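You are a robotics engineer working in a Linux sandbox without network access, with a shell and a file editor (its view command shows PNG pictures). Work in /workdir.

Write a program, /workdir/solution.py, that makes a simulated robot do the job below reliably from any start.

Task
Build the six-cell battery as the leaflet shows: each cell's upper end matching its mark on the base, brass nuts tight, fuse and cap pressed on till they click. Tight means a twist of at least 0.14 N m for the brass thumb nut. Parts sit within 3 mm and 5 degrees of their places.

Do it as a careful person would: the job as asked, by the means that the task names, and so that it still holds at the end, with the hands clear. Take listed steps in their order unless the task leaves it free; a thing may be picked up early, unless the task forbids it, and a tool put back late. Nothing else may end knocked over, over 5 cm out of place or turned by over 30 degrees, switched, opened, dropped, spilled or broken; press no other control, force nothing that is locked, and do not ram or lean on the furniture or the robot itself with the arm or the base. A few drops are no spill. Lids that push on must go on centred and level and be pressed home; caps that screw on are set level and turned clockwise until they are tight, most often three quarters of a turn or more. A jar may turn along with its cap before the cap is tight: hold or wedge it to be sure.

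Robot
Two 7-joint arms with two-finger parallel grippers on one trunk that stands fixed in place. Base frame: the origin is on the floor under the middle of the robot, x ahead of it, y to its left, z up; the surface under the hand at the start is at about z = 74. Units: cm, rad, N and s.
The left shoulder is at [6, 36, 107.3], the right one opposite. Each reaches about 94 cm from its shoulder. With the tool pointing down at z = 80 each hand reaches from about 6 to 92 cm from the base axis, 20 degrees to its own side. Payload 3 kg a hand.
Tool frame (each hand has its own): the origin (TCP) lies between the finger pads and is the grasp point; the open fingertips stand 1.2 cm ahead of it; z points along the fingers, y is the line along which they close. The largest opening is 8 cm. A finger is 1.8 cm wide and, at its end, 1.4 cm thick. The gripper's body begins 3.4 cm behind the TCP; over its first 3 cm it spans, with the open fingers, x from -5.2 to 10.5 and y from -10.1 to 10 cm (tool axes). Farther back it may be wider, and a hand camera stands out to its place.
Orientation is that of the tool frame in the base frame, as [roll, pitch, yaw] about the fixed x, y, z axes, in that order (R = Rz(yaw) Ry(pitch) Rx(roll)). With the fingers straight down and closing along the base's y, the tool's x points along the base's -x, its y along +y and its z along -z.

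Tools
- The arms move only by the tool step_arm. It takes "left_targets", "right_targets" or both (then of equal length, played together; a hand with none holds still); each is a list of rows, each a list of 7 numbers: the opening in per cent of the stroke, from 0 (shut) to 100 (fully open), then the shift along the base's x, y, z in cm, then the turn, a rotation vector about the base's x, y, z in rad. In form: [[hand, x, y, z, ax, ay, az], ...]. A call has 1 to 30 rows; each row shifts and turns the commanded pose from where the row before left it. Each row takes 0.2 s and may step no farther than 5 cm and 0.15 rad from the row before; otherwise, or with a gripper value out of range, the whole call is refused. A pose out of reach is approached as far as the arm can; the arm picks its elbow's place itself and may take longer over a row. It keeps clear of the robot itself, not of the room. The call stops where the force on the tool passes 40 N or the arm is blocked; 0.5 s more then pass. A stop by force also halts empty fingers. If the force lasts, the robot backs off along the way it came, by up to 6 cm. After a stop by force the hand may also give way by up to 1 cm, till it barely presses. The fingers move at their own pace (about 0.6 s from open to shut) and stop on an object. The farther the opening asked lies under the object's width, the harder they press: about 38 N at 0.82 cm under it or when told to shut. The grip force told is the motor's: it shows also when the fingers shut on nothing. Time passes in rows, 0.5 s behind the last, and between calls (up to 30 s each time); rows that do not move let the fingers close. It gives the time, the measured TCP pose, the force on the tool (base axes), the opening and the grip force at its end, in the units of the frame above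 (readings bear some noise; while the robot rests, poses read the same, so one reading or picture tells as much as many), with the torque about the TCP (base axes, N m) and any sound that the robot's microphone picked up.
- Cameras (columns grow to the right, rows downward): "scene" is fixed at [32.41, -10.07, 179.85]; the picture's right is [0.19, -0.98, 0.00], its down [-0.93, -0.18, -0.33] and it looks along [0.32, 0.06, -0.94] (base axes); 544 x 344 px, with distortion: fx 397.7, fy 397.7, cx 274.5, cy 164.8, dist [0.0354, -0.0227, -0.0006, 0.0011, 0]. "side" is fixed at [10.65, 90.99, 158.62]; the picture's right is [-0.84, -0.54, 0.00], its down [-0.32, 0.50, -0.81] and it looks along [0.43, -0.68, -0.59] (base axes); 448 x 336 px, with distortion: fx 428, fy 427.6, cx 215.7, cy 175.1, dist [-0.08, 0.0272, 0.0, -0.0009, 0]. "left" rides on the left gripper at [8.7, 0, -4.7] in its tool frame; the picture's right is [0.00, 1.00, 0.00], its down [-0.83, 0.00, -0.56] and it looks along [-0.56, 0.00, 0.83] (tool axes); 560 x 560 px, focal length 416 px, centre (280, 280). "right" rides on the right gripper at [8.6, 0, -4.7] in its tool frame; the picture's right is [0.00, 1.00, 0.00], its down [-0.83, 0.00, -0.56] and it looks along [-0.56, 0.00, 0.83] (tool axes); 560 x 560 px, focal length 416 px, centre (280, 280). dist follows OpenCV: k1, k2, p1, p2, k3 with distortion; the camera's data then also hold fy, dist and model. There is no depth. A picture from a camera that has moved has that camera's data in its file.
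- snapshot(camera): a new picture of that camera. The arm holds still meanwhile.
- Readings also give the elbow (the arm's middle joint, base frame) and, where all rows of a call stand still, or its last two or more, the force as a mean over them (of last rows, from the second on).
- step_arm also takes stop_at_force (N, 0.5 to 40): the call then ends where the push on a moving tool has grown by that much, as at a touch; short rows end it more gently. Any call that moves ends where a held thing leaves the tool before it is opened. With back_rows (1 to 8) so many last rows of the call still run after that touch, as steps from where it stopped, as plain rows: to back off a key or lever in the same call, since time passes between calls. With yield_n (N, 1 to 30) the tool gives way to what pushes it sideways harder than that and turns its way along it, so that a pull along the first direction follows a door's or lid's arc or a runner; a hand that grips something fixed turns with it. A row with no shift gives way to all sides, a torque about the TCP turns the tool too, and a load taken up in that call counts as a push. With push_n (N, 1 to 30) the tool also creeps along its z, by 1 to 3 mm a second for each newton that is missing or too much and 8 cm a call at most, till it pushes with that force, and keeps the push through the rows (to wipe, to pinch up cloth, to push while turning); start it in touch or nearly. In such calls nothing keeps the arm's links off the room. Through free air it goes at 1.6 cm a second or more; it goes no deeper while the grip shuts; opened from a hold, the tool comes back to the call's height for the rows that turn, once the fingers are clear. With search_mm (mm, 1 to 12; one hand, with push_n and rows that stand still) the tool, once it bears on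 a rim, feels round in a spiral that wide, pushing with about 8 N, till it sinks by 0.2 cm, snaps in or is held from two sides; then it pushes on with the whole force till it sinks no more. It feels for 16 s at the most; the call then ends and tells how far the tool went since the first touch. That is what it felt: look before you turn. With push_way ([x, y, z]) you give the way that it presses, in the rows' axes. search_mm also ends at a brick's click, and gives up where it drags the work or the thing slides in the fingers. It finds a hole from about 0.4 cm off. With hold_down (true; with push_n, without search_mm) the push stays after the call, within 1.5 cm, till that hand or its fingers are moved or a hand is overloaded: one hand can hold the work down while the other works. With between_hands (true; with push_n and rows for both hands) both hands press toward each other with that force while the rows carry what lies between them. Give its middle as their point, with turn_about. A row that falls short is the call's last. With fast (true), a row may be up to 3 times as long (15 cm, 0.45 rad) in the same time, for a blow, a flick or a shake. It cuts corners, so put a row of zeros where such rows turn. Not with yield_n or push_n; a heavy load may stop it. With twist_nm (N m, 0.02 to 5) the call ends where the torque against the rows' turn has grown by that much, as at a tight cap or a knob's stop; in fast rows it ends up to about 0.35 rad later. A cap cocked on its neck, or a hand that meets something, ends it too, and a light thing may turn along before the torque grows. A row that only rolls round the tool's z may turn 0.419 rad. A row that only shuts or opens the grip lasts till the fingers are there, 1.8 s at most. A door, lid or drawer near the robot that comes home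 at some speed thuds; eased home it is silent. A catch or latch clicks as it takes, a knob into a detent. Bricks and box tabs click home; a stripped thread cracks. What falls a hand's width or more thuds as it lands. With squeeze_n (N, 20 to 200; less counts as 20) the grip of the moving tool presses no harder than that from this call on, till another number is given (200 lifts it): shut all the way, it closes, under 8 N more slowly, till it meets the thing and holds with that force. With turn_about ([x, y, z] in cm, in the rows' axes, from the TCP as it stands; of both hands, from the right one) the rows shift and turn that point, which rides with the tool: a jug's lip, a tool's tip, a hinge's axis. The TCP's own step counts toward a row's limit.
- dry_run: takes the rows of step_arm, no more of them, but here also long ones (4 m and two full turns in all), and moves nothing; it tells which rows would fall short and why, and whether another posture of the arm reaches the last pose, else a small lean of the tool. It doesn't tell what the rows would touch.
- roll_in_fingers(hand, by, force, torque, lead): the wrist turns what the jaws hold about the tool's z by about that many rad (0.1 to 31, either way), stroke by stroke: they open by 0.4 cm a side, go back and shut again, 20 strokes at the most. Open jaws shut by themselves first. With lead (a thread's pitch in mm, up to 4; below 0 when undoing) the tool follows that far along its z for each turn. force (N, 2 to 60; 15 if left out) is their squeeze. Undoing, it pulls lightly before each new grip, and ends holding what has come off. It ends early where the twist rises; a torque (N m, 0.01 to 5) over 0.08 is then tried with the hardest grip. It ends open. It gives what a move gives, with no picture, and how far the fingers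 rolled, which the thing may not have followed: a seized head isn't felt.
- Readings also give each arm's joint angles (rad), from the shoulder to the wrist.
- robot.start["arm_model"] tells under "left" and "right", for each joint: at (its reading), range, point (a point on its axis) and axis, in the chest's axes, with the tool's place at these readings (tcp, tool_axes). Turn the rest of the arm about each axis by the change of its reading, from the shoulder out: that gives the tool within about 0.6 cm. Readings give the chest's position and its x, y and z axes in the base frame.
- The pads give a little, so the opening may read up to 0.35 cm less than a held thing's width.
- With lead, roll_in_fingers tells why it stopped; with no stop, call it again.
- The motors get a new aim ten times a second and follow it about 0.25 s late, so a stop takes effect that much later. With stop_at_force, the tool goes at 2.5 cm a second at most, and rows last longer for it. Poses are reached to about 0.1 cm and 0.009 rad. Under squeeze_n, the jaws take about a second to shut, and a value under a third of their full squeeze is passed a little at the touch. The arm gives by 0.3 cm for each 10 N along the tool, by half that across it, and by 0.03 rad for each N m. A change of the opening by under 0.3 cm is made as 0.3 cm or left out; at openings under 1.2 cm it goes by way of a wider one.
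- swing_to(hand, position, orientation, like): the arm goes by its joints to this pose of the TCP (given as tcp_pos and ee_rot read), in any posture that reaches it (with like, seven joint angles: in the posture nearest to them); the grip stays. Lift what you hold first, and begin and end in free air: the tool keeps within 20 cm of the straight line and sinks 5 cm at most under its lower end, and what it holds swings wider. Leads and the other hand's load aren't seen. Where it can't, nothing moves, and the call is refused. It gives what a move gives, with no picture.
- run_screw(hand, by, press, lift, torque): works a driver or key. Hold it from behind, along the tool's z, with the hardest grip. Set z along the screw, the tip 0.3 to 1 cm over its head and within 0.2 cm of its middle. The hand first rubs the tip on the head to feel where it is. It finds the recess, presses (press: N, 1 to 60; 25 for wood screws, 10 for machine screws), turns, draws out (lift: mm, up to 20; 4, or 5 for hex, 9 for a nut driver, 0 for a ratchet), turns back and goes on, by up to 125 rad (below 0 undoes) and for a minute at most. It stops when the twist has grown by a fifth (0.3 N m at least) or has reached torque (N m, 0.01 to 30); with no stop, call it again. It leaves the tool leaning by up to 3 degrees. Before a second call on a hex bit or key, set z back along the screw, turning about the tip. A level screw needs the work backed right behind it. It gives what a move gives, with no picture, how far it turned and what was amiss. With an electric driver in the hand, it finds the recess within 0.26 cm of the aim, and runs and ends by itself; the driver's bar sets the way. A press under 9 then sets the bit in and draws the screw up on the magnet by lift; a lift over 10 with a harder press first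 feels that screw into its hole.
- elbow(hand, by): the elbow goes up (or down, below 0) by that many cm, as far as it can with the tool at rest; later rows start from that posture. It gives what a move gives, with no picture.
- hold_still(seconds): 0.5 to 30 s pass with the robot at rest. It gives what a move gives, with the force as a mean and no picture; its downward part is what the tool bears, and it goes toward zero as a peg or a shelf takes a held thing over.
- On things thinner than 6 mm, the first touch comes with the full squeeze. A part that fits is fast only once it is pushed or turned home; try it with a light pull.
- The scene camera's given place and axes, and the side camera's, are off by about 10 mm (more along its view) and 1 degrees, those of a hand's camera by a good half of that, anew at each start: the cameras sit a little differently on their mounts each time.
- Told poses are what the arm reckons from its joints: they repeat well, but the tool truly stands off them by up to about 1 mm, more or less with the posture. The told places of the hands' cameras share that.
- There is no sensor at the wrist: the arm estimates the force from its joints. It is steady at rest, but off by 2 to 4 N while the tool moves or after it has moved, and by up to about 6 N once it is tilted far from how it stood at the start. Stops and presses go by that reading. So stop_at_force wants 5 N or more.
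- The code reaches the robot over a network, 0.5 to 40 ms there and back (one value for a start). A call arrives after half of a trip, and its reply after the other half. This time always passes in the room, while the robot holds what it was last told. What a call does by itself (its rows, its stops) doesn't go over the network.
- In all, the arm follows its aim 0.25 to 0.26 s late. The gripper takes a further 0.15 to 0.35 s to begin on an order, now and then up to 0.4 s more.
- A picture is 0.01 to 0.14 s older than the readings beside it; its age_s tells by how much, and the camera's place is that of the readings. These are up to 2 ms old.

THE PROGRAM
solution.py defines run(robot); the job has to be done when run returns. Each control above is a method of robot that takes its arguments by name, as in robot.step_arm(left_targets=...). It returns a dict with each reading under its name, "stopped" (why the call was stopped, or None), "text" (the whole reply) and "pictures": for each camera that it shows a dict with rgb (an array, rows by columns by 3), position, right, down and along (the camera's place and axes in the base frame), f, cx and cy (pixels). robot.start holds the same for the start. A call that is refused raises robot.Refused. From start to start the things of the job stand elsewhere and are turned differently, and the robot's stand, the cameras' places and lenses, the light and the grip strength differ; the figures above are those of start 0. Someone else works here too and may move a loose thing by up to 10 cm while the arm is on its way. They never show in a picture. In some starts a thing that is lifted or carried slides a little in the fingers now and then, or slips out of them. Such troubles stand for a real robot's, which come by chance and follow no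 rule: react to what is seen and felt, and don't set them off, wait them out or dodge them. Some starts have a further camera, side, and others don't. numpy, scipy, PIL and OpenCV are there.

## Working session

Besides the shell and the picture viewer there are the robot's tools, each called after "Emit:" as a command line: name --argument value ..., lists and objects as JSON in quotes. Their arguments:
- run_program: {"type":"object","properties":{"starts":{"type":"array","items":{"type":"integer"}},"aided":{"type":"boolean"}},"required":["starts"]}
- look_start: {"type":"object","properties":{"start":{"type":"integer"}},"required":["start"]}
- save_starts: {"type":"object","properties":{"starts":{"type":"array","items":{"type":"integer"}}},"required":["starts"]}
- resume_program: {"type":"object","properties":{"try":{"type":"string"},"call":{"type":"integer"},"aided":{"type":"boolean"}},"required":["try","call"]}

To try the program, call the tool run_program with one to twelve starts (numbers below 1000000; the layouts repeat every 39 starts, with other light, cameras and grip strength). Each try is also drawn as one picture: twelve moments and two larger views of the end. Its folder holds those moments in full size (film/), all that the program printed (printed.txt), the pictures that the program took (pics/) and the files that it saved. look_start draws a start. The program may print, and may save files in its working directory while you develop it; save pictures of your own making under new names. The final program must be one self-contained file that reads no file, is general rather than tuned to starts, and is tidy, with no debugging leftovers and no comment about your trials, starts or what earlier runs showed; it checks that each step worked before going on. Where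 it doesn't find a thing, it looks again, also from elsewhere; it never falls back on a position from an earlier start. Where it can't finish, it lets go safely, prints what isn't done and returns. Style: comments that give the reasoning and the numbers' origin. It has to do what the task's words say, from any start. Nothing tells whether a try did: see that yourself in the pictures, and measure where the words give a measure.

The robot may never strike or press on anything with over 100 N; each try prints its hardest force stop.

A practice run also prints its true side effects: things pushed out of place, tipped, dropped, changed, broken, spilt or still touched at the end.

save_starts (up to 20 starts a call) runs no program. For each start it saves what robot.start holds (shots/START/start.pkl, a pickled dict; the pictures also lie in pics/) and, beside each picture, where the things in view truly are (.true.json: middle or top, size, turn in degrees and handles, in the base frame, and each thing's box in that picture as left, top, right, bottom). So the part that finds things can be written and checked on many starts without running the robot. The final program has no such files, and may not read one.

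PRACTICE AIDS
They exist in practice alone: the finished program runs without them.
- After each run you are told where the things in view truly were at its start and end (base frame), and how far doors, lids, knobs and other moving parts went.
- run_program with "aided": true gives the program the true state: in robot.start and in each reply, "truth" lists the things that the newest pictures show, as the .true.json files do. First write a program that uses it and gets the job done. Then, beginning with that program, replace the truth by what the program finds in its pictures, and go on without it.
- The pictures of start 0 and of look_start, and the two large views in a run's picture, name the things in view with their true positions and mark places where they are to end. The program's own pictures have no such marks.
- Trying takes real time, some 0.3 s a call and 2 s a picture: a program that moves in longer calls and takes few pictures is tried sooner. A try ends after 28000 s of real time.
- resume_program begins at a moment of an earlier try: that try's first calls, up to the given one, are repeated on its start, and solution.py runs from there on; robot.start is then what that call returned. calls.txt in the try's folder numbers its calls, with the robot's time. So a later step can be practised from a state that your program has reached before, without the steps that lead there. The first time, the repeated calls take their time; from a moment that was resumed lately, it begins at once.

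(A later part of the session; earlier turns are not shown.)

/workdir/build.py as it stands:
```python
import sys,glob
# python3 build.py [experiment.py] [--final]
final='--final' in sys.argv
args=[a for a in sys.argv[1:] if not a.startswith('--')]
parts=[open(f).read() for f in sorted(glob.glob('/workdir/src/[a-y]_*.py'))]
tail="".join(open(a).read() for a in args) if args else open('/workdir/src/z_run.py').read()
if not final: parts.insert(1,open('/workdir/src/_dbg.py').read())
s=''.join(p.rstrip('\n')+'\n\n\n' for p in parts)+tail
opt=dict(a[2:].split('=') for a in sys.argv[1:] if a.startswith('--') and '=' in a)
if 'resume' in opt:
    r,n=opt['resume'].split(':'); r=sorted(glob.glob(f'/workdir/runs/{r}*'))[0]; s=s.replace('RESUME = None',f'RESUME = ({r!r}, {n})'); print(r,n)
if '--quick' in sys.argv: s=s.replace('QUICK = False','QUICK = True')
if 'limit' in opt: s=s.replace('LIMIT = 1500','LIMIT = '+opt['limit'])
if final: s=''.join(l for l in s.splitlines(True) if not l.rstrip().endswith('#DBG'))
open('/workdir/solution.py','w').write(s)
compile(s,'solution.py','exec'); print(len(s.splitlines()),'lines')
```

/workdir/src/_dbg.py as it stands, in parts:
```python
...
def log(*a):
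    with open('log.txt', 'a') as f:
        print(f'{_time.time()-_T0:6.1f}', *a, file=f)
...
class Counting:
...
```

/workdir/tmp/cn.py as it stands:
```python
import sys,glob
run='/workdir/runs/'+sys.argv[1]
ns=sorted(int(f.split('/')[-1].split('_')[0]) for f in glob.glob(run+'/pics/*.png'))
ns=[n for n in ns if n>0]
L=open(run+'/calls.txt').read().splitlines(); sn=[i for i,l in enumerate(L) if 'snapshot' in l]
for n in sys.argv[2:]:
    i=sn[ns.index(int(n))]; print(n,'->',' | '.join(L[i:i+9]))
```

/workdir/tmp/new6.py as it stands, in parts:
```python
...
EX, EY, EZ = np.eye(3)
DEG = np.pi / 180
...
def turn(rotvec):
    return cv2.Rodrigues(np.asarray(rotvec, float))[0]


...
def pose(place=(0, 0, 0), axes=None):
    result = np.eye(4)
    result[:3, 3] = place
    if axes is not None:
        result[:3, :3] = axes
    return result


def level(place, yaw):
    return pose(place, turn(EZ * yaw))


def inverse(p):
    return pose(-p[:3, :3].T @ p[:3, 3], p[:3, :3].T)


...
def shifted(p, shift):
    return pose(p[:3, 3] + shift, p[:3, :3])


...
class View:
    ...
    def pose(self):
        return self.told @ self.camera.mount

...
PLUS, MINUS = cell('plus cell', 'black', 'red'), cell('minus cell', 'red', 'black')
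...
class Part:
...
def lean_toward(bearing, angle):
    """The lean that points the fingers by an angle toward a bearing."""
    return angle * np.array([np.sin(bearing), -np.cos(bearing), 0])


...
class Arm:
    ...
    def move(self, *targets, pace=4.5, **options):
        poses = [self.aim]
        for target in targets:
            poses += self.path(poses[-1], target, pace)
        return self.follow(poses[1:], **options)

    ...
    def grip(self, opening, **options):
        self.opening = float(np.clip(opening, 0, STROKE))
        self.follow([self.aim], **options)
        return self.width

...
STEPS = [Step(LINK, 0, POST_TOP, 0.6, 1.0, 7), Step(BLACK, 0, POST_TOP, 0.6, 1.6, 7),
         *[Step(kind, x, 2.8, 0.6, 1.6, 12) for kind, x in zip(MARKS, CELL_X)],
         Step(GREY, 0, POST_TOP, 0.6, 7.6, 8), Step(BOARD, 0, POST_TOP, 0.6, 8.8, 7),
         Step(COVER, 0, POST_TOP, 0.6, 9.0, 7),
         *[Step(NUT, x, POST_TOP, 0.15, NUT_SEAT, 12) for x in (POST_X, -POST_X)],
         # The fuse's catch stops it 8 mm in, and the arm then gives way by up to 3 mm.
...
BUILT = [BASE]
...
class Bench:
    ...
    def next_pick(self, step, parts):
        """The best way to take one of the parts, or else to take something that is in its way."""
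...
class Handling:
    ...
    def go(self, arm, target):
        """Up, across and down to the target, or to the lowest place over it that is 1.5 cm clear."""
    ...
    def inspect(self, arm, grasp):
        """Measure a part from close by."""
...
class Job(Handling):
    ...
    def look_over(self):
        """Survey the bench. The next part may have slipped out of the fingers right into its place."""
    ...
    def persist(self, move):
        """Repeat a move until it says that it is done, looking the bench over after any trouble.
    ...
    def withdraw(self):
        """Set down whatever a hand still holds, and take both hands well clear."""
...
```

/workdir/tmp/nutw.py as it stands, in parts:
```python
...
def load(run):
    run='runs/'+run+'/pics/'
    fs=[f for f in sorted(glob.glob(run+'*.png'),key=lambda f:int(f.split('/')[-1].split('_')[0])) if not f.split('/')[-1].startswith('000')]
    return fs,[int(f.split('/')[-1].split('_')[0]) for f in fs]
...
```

```bash
cd /workdir && export PYTHONPATH=$PYTHONPATH:/workdir && python3 tmp/cn.py 064_start289 751; python3 - <<'EOF'
import pickle,numpy as np
c=pickle.load(open('/workdir/tmp/cams289.pkl','rb'))
open('/workdir/exp/lean289.py','w').write(f'''
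def run(robot):
    robot = Counting(robot)
    l, r = robot.snapshot(camera='left'), robot.snapshot(camera='right')
    robot.start = {{**robot.hold_still(seconds=0.5), 'pictures': {{**l['pictures'], **r['pictures']}}}}
    job = Job(robot)
    cams = {{k: v for k, v in {dict((s,(m.tolist(),w.tolist())) for s,(m,w) in c.items())!r}.items()}}
    for arm in job.arms:
        arm.camera.mount, arm.camera.white, arm.camera.calibrated = np.array(cams[arm.side][0]), np.float32(cams[arm.side][1]), True
    job.done = 7
    job.bench.battery = Part(BUILT[7], level((63.7, 3.9, 74), -86 * DEG))
    job.persist(job.advance)
    job.persist(job.advance)
    print('done', job.done)
    job.withdraw()
''')
EOF
python3 build.py exp/lean289.py; sed -n '700,716p' runs/064_start289/calls.txt | tr '\n' ';'
```

```text
751 -> 702 804.4 s snapshot | 703 805.9 s swing_to | 704 805.9 s snapshot | 705 807.8 s swing_to | 706 807.8 s snapshot | 707 810.2 s swing_to | 708 810.2 s snapshot | 709 811.6 s swing_to | 710 811.6 s snapshot
2625 lines
700 802.4 s swing_to;701 804.4 s swing_to;702 804.4 s snapshot;703 805.9 s swing_to;704 805.9 s snapshot;705 807.8 s swing_to;706 807.8 s snapshot;707 810.2 s swing_to;708 810.2 s snapshot;709 811.6 s swing_to;710 811.6 s snapshot;711 813.7 s swing_to;712 813.7 s snapshot;713 814.8 s swing_to;714 814.8 s snapshot;715 816.0 s swing_to;716 816.0 s snapshot;
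```

Emit:
resume_program --try "064_start289" --call 702

```text
start 289: the program ran to its end; ended at 1097 s after 255 calls; force stops 0; side effects: none; picture: runs/065_start289/film.png
truly, at the start (base frame, cm): battery base middle [63.7, 3.9, 79.4], turned -86.0 degrees; link strip middle [57.1, 29.1, 75.7], turned 76.0 degrees; black cell holder middle [66.7, 27.8, 76.0], turned -90.0 degrees; grey cell holder middle [41.7, 25.5, 75.3], turned 155.0 degrees; contact board middle [71.6, 29.0, 76.4], turned -95.0 degrees; battery cover middle [46.3, 1.6, 74.5], turned -38.0 degrees; lithium cell middle [71.0, 0.1, 77.5], turned 121.0 degrees; lithium cell middle [66.4, -18.6, 78.1], turned -87.0 degrees; lithium cell middle [31.8, -12.4, 77.5], turned -147.0 degrees; lithium cell middle [71.3, -13.2, 78.1], turned -87.0 degrees; lithium cell middle [78.7, -11.3, 77.5], turned -145.0 degrees; lithium cell middle [66.6, -23.8, 78.1], turned -87.0 degrees; brass thumb nut middle [57.5, 0.3, 74.6], turned 54.0 degrees; brass thumb nut middle [44.0, -8.1, 74.6], turned 90.0 degrees; purple fuse middle [35.6, -20.0, 74.4], turned -102.0 degrees; red socket cap middle [42.0, -14.6, 74.8], turned -27.0 degrees
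truly, at the end (base frame, cm): battery base middle [63.7, 4.0, 79.4], turned -86.0 degrees; link strip middle [63.7, 4.1, 75.3], turned 94.0 degrees; black cell holder middle [63.8, 4.1, 76.2], turned -86.0 degrees; grey cell holder middle [63.8, 4.1, 82.2], turned 94.0 degrees; contact board middle [71.7, 28.9, 76.4], turned -95.0 degrees; battery cover middle [46.3, 1.6, 74.5], turned -38.0 degrees; lithium cell middle [63.7, 5.3, 79.1], turned 140.0 degrees; lithium cell middle [63.5, 7.7, 79.1], turned -53.0 degrees; lithium cell middle [63.3, 10.0, 79.1], turned -142.0 degrees; lithium cell middle [63.9, 2.9, 79.1], turned -53.0 degrees; lithium cell middle [64.1, 0.5, 79.1], turned -111.0 degrees; lithium cell middle [64.3, -1.9, 79.1], turned -38.0 degrees; brass thumb nut middle [55.2, 6.4, 74.6], turned 54.0 degrees; brass thumb nut middle [44.0, -8.1, 74.6], turned 90.0 degrees; purple fuse middle [35.6, -20.0, 74.4], turned -102.0 degrees; red socket cap middle [42.0, -14.6, 74.8], turned -27.0 degrees
Looking again, as the minus cell slipped out of the fingers.
done 9
```

```bash
cd /workdir && grep -v -E "^ *[0-9.]+ +(\+|picture)" runs/065_start289/log.txt | cut -c1-260 | head -50; python3 build.py --final; python3 tmp/unused.py; awk 'length>120' solution.py | wc -l; diff solution.py old/final_5.py; cp solution.py old/final_6.py; rm -rf old/src_final6; cp -r src old/src_final6
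```

```text
  25.2 SURVEYED
  46.0 FOUND base[63.7  4.  74.6]t0s0.54 minus[ 66.8 -23.9  78.1]t0s0.46 grey [41.6 25.4 75.4]t9s0.84 conta[71.7 28.9 75.4]t1s0.78 cover[46.3  1.5 74.7]t4s0.83 nut[44.1 -8.2 74.8]t1s0.74 nut[55.2  6.3 74.8]t1s0.70 cap[ 42.1 -14.6  74.8]t0s0.87 fuse[ 35.2 -19.9
  50.6 PICK 0.01 right minus cell
  53.0 INSPECT minus cell 0.67 [ 66.839 -23.743  74.701] 2 [ 0.085  0.166  0.072  0.024 -0.02  -0.002]
  53.0 SHELF 74.7 table 0.0
  53.0 SHELF 74.7 wood 1.0
  53.0 STATE 62 7
  53.5 PICK 0.07 right minus cell
  54.8 TAKE right minus cell 0.64 cost 0.1 lean 2 True [ 0.006 -0.03   0.    -0.    -0.    -0.001]
  55.8 GRIP 2.04 2.1
  56.8 HELD minus cell 0.85 1 [-0.108 -0.096 -0.007 -0.03   0.032 -0.   ]
  56.8 STATE 70 7
  56.9 PUT right minus cell (0, 0) (np.float64(2.094668685290813), 1.6)
  57.7 TROUBLE the minus cell slipped out of the fingers 
  58.1 STATE 73 7
  65.8 SWING REFUSED
  77.0 SWING REFUSED
  80.5 SURVEYED
 120.5 SURVEYED
 125.0 FOUND base[63.7  4.  74.6]t0s0.55 grey [41.7 25.5 75.4]t8s0.84 conta[71.6 28.9 75.5]t0s0.78 cover[46.3  1.6 74.6]t3s0.82 nut[55.2  6.3 74.8]t2s0.71 nut[44.1 -8.2 74.8]t4s0.65 cap[ 42.1 -14.6  74.8]t1s0.95 fuse[ 35.1 -19.9  74.4]t0s0.81 minus[ 68.  -16. 
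 126.2 PICK 0.01 right minus cell
 128.2 INSPECT minus cell 0.72 [ 68.035 -16.036  75.822] 0 [-0.007 -0.007 -0.024 -0.001  0.001 -0.   ]
 128.2 SHELF 75.82 table 0.0
 128.2 SHELF 75.82 wood 0.98
 128.2 STATE 187 7
 128.5 PICK 0.01 right minus cell
 129.8 TAKE right minus cell 0.7 cost 0.0 lean 0 True [-0.001 -0.008  0.    -0.    -0.     0.   ]
 130.8 GRIP 2.07 2.1
 131.7 HELD minus cell 0.78 1 [-0.018 -0.022  0.027 -0.004  0.002 -0.   ]
 131.7 STATE 195 7
 131.8 PUT right minus cell (0, 0) (np.float64(2.0943907753545252), 1.6)
 134.0 LOCATE 2 0.77 0.77 [63.844  4.02  73.872] [-0.021  0.116 -0.128 -0.004  0.004 -0.002]
 134.9 HELD minus cell 0.85 1 [-0.02  -0.006  0.004  0.001  0.004 -0.   ]
 137.1 HELD minus cell 0.76 1 [-0.012 -0.005 -0.002 -0.002  0.002 -0.   ]
 137.4 LOCATE 3 0.76 0.76 [63.847  4.012 73.905] [ 0.008  0.003  0.034  0.003 -0.001 -0.   ]
 139.0 AT [ 6.141 -0.258  3.247  5.842  0.262  3.249]
 141.5 HELD minus cell 0.75 1 [-0.01   0.01   0.005  0.002  0.004 -0.   ]
 141.6 IN 1.77 False
 142.6 STATE 213 7
 144.4 LOCATE 2 0.73 0.73 [63.841  3.993 73.898] [ 0.019 -0.007 -0.007 -0.003  0.001  0.002]
 144.4 SEEN minus cell 0.69 [5.648 0.019 1.72  6.248 0.019 1.722]
 144.8 STATE 218 8
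 145.3 PICK 0.29 left grey holder
 148.6 LIES [(8, np.float64(0.91)), (8, np.float64(0.91)), (89, np.float64(0.13)), (172, np.float64(0.53))]
 148.6 INSPECT grey holder 0.94 [41.649 25.366 74.745] 8 [-0.003  0.027 -0.067  0.012 -0.    -0.   ]
 148.6 SHELF 74.75 table 0.89
 148.6 SHELF 74.75 wood 0.0
 148.6 STATE 225 8
 149.2 PICK 0.31 left grey holder
 150.4 TAKE left grey holder 0.94 cost 0.3 lean 8 True [ 0.002 -0.015  0.003  0.     0.    -0.001]
2491 lines
unused def run
0
688,691d687
<     elif kind in CELLS:
<         # A cell that has dropped back into its rack may lean in the hole; it is its top that was seen.
<         guesses += [flat @ pose(6.4 * EZ, turn(turn(EZ * bearing) @ EX * 0.2)) @ pose(-6.4 * EZ)
<                     for bearing in np.arange(6) * np.pi / 3]
710c706
<     stands = kind in CELLS and not sideways
---
>     tip = 0.1 if kind in KIT and (kind not in CELLS or sideways) else 0.003
712,714c708
<         leans = tilt_of(kind.rest_frame(start)) > 0.05
<         tip = 0.1 if kind in KIT and (leans or not stands) else 0.003
<         roll = 2 * tip if leans and (stands or kind in SMALL) else 1e-4
---
>         roll = 2 * tip if kind in SMALL and tilt_of(kind.rest_frame(start)) > 0.05 else 1e-4
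721,723c715,716
<             # Resting flat is by far the commonest, so a lean has to earn its place, a standing cell's most of all.
<             per_rad, most = (1.2, 0.3) if stands else (0.6 if kind in SMALL else 0.2, 0.15)
<             lean = min(per_rad * tilt_of(kind.rest_frame(where)), most)
---
>             # Lying flat is by far the commonest, so a lean has to earn its place.
>             lean = min(tilt_of(kind.rest_frame(where)) * (0.6 if kind in SMALL else 0.2), 0.15)
```

```bash
cd /workdir && export PYTHONPATH=$PYTHONPATH:/workdir && python3 - <<'EOF'
s=open('exp/lean289.py').read()
s=s.replace("""    job.persist(job.advance)
    job.persist(job.advance)
""","""    job.look_over()
    part = [p for p in job.bench.loose if p.kind is MINUS][0]
    _, arm, grasp = job.bench.next_pick(STEPS[7], [part])
    job.inspect(arm, grasp)
    _, arm, grasp = job.bench.next_pick(STEPS[7], [part])
    arm.opening = grasp.opening
    job.go(arm, grasp.tool @ pose((0, 0, -3)))
    arm.move(grasp.tool, pace=0.5, stop_at_force=8)
    arm.grip(0, squeeze_n=200)
    start = arm.aim
    held = inverse(start) @ part.pose
    way = np.arctan2(0.55, -0.8)
    goal = pose(part.middle + (-0.62, 0.42, 0.2), turn(-lean_toward(way, 15 * DEG)) @ part.pose[:3, :3]) @ pose(-MINUS.middle)
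    log('GOAL', goal[:3, 2], goal[:3, 3])
    arm.move(shifted(start, 0.5 * EZ), pace=0.3)
    arm.move(goal @ inverse(held), pace=0.2)
    arm.grip(4)
    arm.move(arm.aim @ pose((0, 0, -5)), pace=1)
    job.stale = True
    job.persist(job.advance)
""")
open('exp/lean289b.py','w').write(s)
EOF
python3 build.py exp/lean289b.py
```

```text
2643 lines
```

Emit:
resume_program --try "064_start289" --call 702

```text
start 289: the program ran to its end; ended at 1063 s after 215 calls; force stops 0; side effects: none; picture: runs/066_start289/film.png
truly, at the start (base frame, cm): battery base middle [63.7, 3.9, 79.4], turned -86.0 degrees; link strip middle [57.1, 29.1, 75.7], turned 76.0 degrees; black cell holder middle [66.7, 27.8, 76.0], turned -90.0 degrees; grey cell holder middle [41.7, 25.5, 75.3], turned 155.0 degrees; contact board middle [71.6, 29.0, 76.4], turned -95.0 degrees; battery cover middle [46.3, 1.6, 74.5], turned -38.0 degrees; lithium cell middle [71.0, 0.1, 77.5], turned 121.0 degrees; lithium cell middle [66.4, -18.6, 78.1], turned -87.0 degrees; lithium cell middle [31.8, -12.4, 77.5], turned -147.0 degrees; lithium cell middle [71.3, -13.2, 78.1], turned -87.0 degrees; lithium cell middle [78.7, -11.3, 77.5], turned -145.0 degrees; lithium cell middle [66.6, -23.8, 78.1], turned -87.0 degrees; brass thumb nut middle [57.5, 0.3, 74.6], turned 54.0 degrees; brass thumb nut middle [44.0, -8.1, 74.6], turned 90.0 degrees; purple fuse middle [35.6, -20.0, 74.4], turned -102.0 degrees; red socket cap middle [42.0, -14.6, 74.8], turned -27.0 degrees
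truly, at the end (base frame, cm): battery base middle [63.7, 4.0, 79.4], turned -86.0 degrees; link strip middle [63.7, 4.1, 75.3], turned 94.0 degrees; black cell holder middle [63.8, 4.1, 76.2], turned -86.0 degrees; grey cell holder middle [41.7, 25.5, 75.3], turned 156.0 degrees; contact board middle [71.7, 28.9, 76.4], turned -95.0 degrees; battery cover middle [46.3, 1.6, 74.5], turned -38.0 degrees; lithium cell middle [63.7, 5.3, 79.1], turned 140.0 degrees; lithium cell middle [63.5, 7.7, 79.1], turned -53.0 degrees; lithium cell middle [63.3, 10.0, 79.1], turned -142.0 degrees; lithium cell middle [63.9, 2.9, 79.1], turned -53.0 degrees; lithium cell middle [64.1, 0.5, 79.1], turned -111.0 degrees; lithium cell middle [64.2, -1.8, 79.1], turned 37.0 degrees; brass thumb nut middle [55.2, 6.4, 74.6], turned 54.0 degrees; brass thumb nut middle [44.0, -8.1, 74.6], turned 90.0 degrees; purple fuse middle [35.6, -20.0, 74.4], turned -102.0 degrees; red socket cap middle [42.0, -14.6, 74.8], turned -27.0 degrees
done 8
```

```bash
cd /workdir && cp old/final_6.py solution.py; grep -v -E "^ *[0-9.]+ +(\+|picture)" runs/066_start289/log.txt | grep -v -E "SHELF|STATE" | sed -E 's/(grey|conta|cover|nut|cap|fuse) ?\[[^]]*\]t[0-9]+s[0-9.]+ ?//g' | cut -c1-200 | head -50
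```

```text
  22.0 SURVEYED
  55.5 FOUND base[63.7  4.  74.6]t0s0.49 minus[ 66.8 -23.9  78.1]t0s0.46 
  63.1 INSPECT minus cell 0.6 [ 66.73  -23.906  74.636] 0 [-0.028 -0.002  0.021 -0.001 -0.001  0.   ]
  64.9 GOAL [-0.213  0.147  0.966] [ 66.857 -23.999  74.955]
  76.2 SWING REFUSED
  87.5 SWING REFUSED
  91.4 SURVEYED
 132.1 SURVEYED
 138.5 FOUND base[63.7  4.  74.6]t0s0.55 minus[ 66.2 -23.5  78.3]t14s0.39
 140.2 PICK 0.46 right minus cell
 142.5 INSPECT minus cell 0.57 [ 66.888 -23.937  74.873] 14 [ 0.011  0.024  0.012  0.003 -0.003  0.012]
 143.0 PICK 0.46 right minus cell
 144.4 TAKE right minus cell 0.77 cost 0.0 lean 1 True [-0.004 -0.027 -0.002  0.     0.    -0.   ]
 145.4 GRIP 2.04 2.1
 146.4 HELD minus cell 0.94 1 [-0.045  0.037  0.011  0.006  0.006  0.   ]
 146.5 PUT right minus cell (0, 0) (np.float64(3.66520683651215), 1.6)
 150.4 LOCATE 2 0.7 0.7 [63.846  3.993 73.985] [-0.016  0.124 -0.015 -0.001  0.005 -0.001]
 151.6 HELD minus cell 0.84 1 [-0.008  0.001  0.003 -0.001  0.003 -0.   ]
 154.3 HELD minus cell 0.81 1 [ 0.006  0.007 -0.009  0.002 -0.     0.   ]
 154.6 LOCATE 3 0.69 0.69 [63.848  3.993 73.977] [ 0.     0.001 -0.008  0.002 -0.001 -0.   ]
 155.5 AT [ 6.27   0.165  3.261  5.749 -0.134  3.261]
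 157.9 HELD minus cell 0.87 1 [ 0.012  0.029  0.02   0.006 -0.008  0.   ]
 157.9 IN 1.71 False
 160.9 LOCATE 2 0.72 0.72 [63.835  4.018 73.972] [-0.026 -0.011 -0.005  0.    -0.001  0.001]
 160.9 SEEN minus cell 0.67 [ 5.629 -0.037  1.694  6.229 -0.037  1.695]
```

```bash
cd /workdir && export PYTHONPATH=$PYTHONPATH:/workdir && cmp solution.py old/final_6.py && grep -c DBG solution.py; cat tmp/pol.py | head -30; python3 tmp/pol.py 064 grey; cp pics/a.png pics/pol064.png; cp pics/b.png pics/end064.png
```

```text
0
# for final-build runs: the check picture of the sixth cell and the last check picture -> pics/a.png, pics/b.png
import sys,glob,json,cv2,numpy as np
a=-0.5975; Rc=np.array([[np.cos(a),0,np.sin(a)],[0,1,0],[-np.sin(a),0,np.cos(a)]])@np.array([[0,-1,0],[1,0,0],[0,0,1]])
A=[];B=[]
for run in sorted(glob.glob('/workdir/runs/'+sys.argv[1]+'*')):
    fs=sorted(glob.glob(run+'/pics/*.json'),key=lambda f:int(f.split('/')[-1].split('_')[0]))[4:]
    Z=[]
    for f in fs:
        j=json.load(open(f)); R=np.column_stack([j[k] for k in ('right','down','along')])@Rc.T
        Z.append((np.array(j['position'])-R@np.array([8.572,0,-4.748]))[2] if R[2,2]<-0.999 else 0)
    Z=np.array(Z); g=[k for k in range(len(Z)-1) if abs(Z[k]-91.2)<0.3 and abs(Z[k+1]-91.2)<0.3][0]
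    c=g
    def im(k):
        i=cv2.imread(fs[k][:-4]+'png'); return i
    def red(i):
        h=cv2.cvtColor(i,cv2.COLOR_BGR2HSV); return (((h[...,0]<5)|(h[...,0]>174))&(h[...,1]>120)&(h[...,2]>60)).sum()
    i=max((im(k) for k in (g,g+1)),key=red) if len(sys.argv)>2 else max((im(k) for k in (c,c+1)),key=red)
    for L,i in((A,i),(B,im(len(fs)-1))):
        i=cv2.resize(i,(400,400),interpolation=cv2.INTER_AREA); cv2.putText(i,run[-3:],(3,18),0,0.6,(0,255,255),2); L.append(i)
for L,n in((A,'a'),(B,'b')):
    L+=[L[0]*0]*(-len(L)%4); cv2.imwrite(f'/workdir/pics/{n}.png',np.vstack([np.hstack(L[k:k+4]) for k in range(0,len(L),4)]))Traceback (most recent call last):
  File "/workdir/tmp/pol.py", line 11, in <module>
    Z=np.array(Z); g=[k for k in range(len(Z)-1) if abs(Z[k]-91.2)<0.3 and abs(Z[k+1]-91.2)<0.3][0]
                     ~~~~~~~~~~~~~~~~~~~~~~~~~~~~~~~~~~~~~~~~~~~~~~~~~~~~~~~~~~~~~~~~~~~~~~~~~~~^^^
IndexError: list index out of range
```

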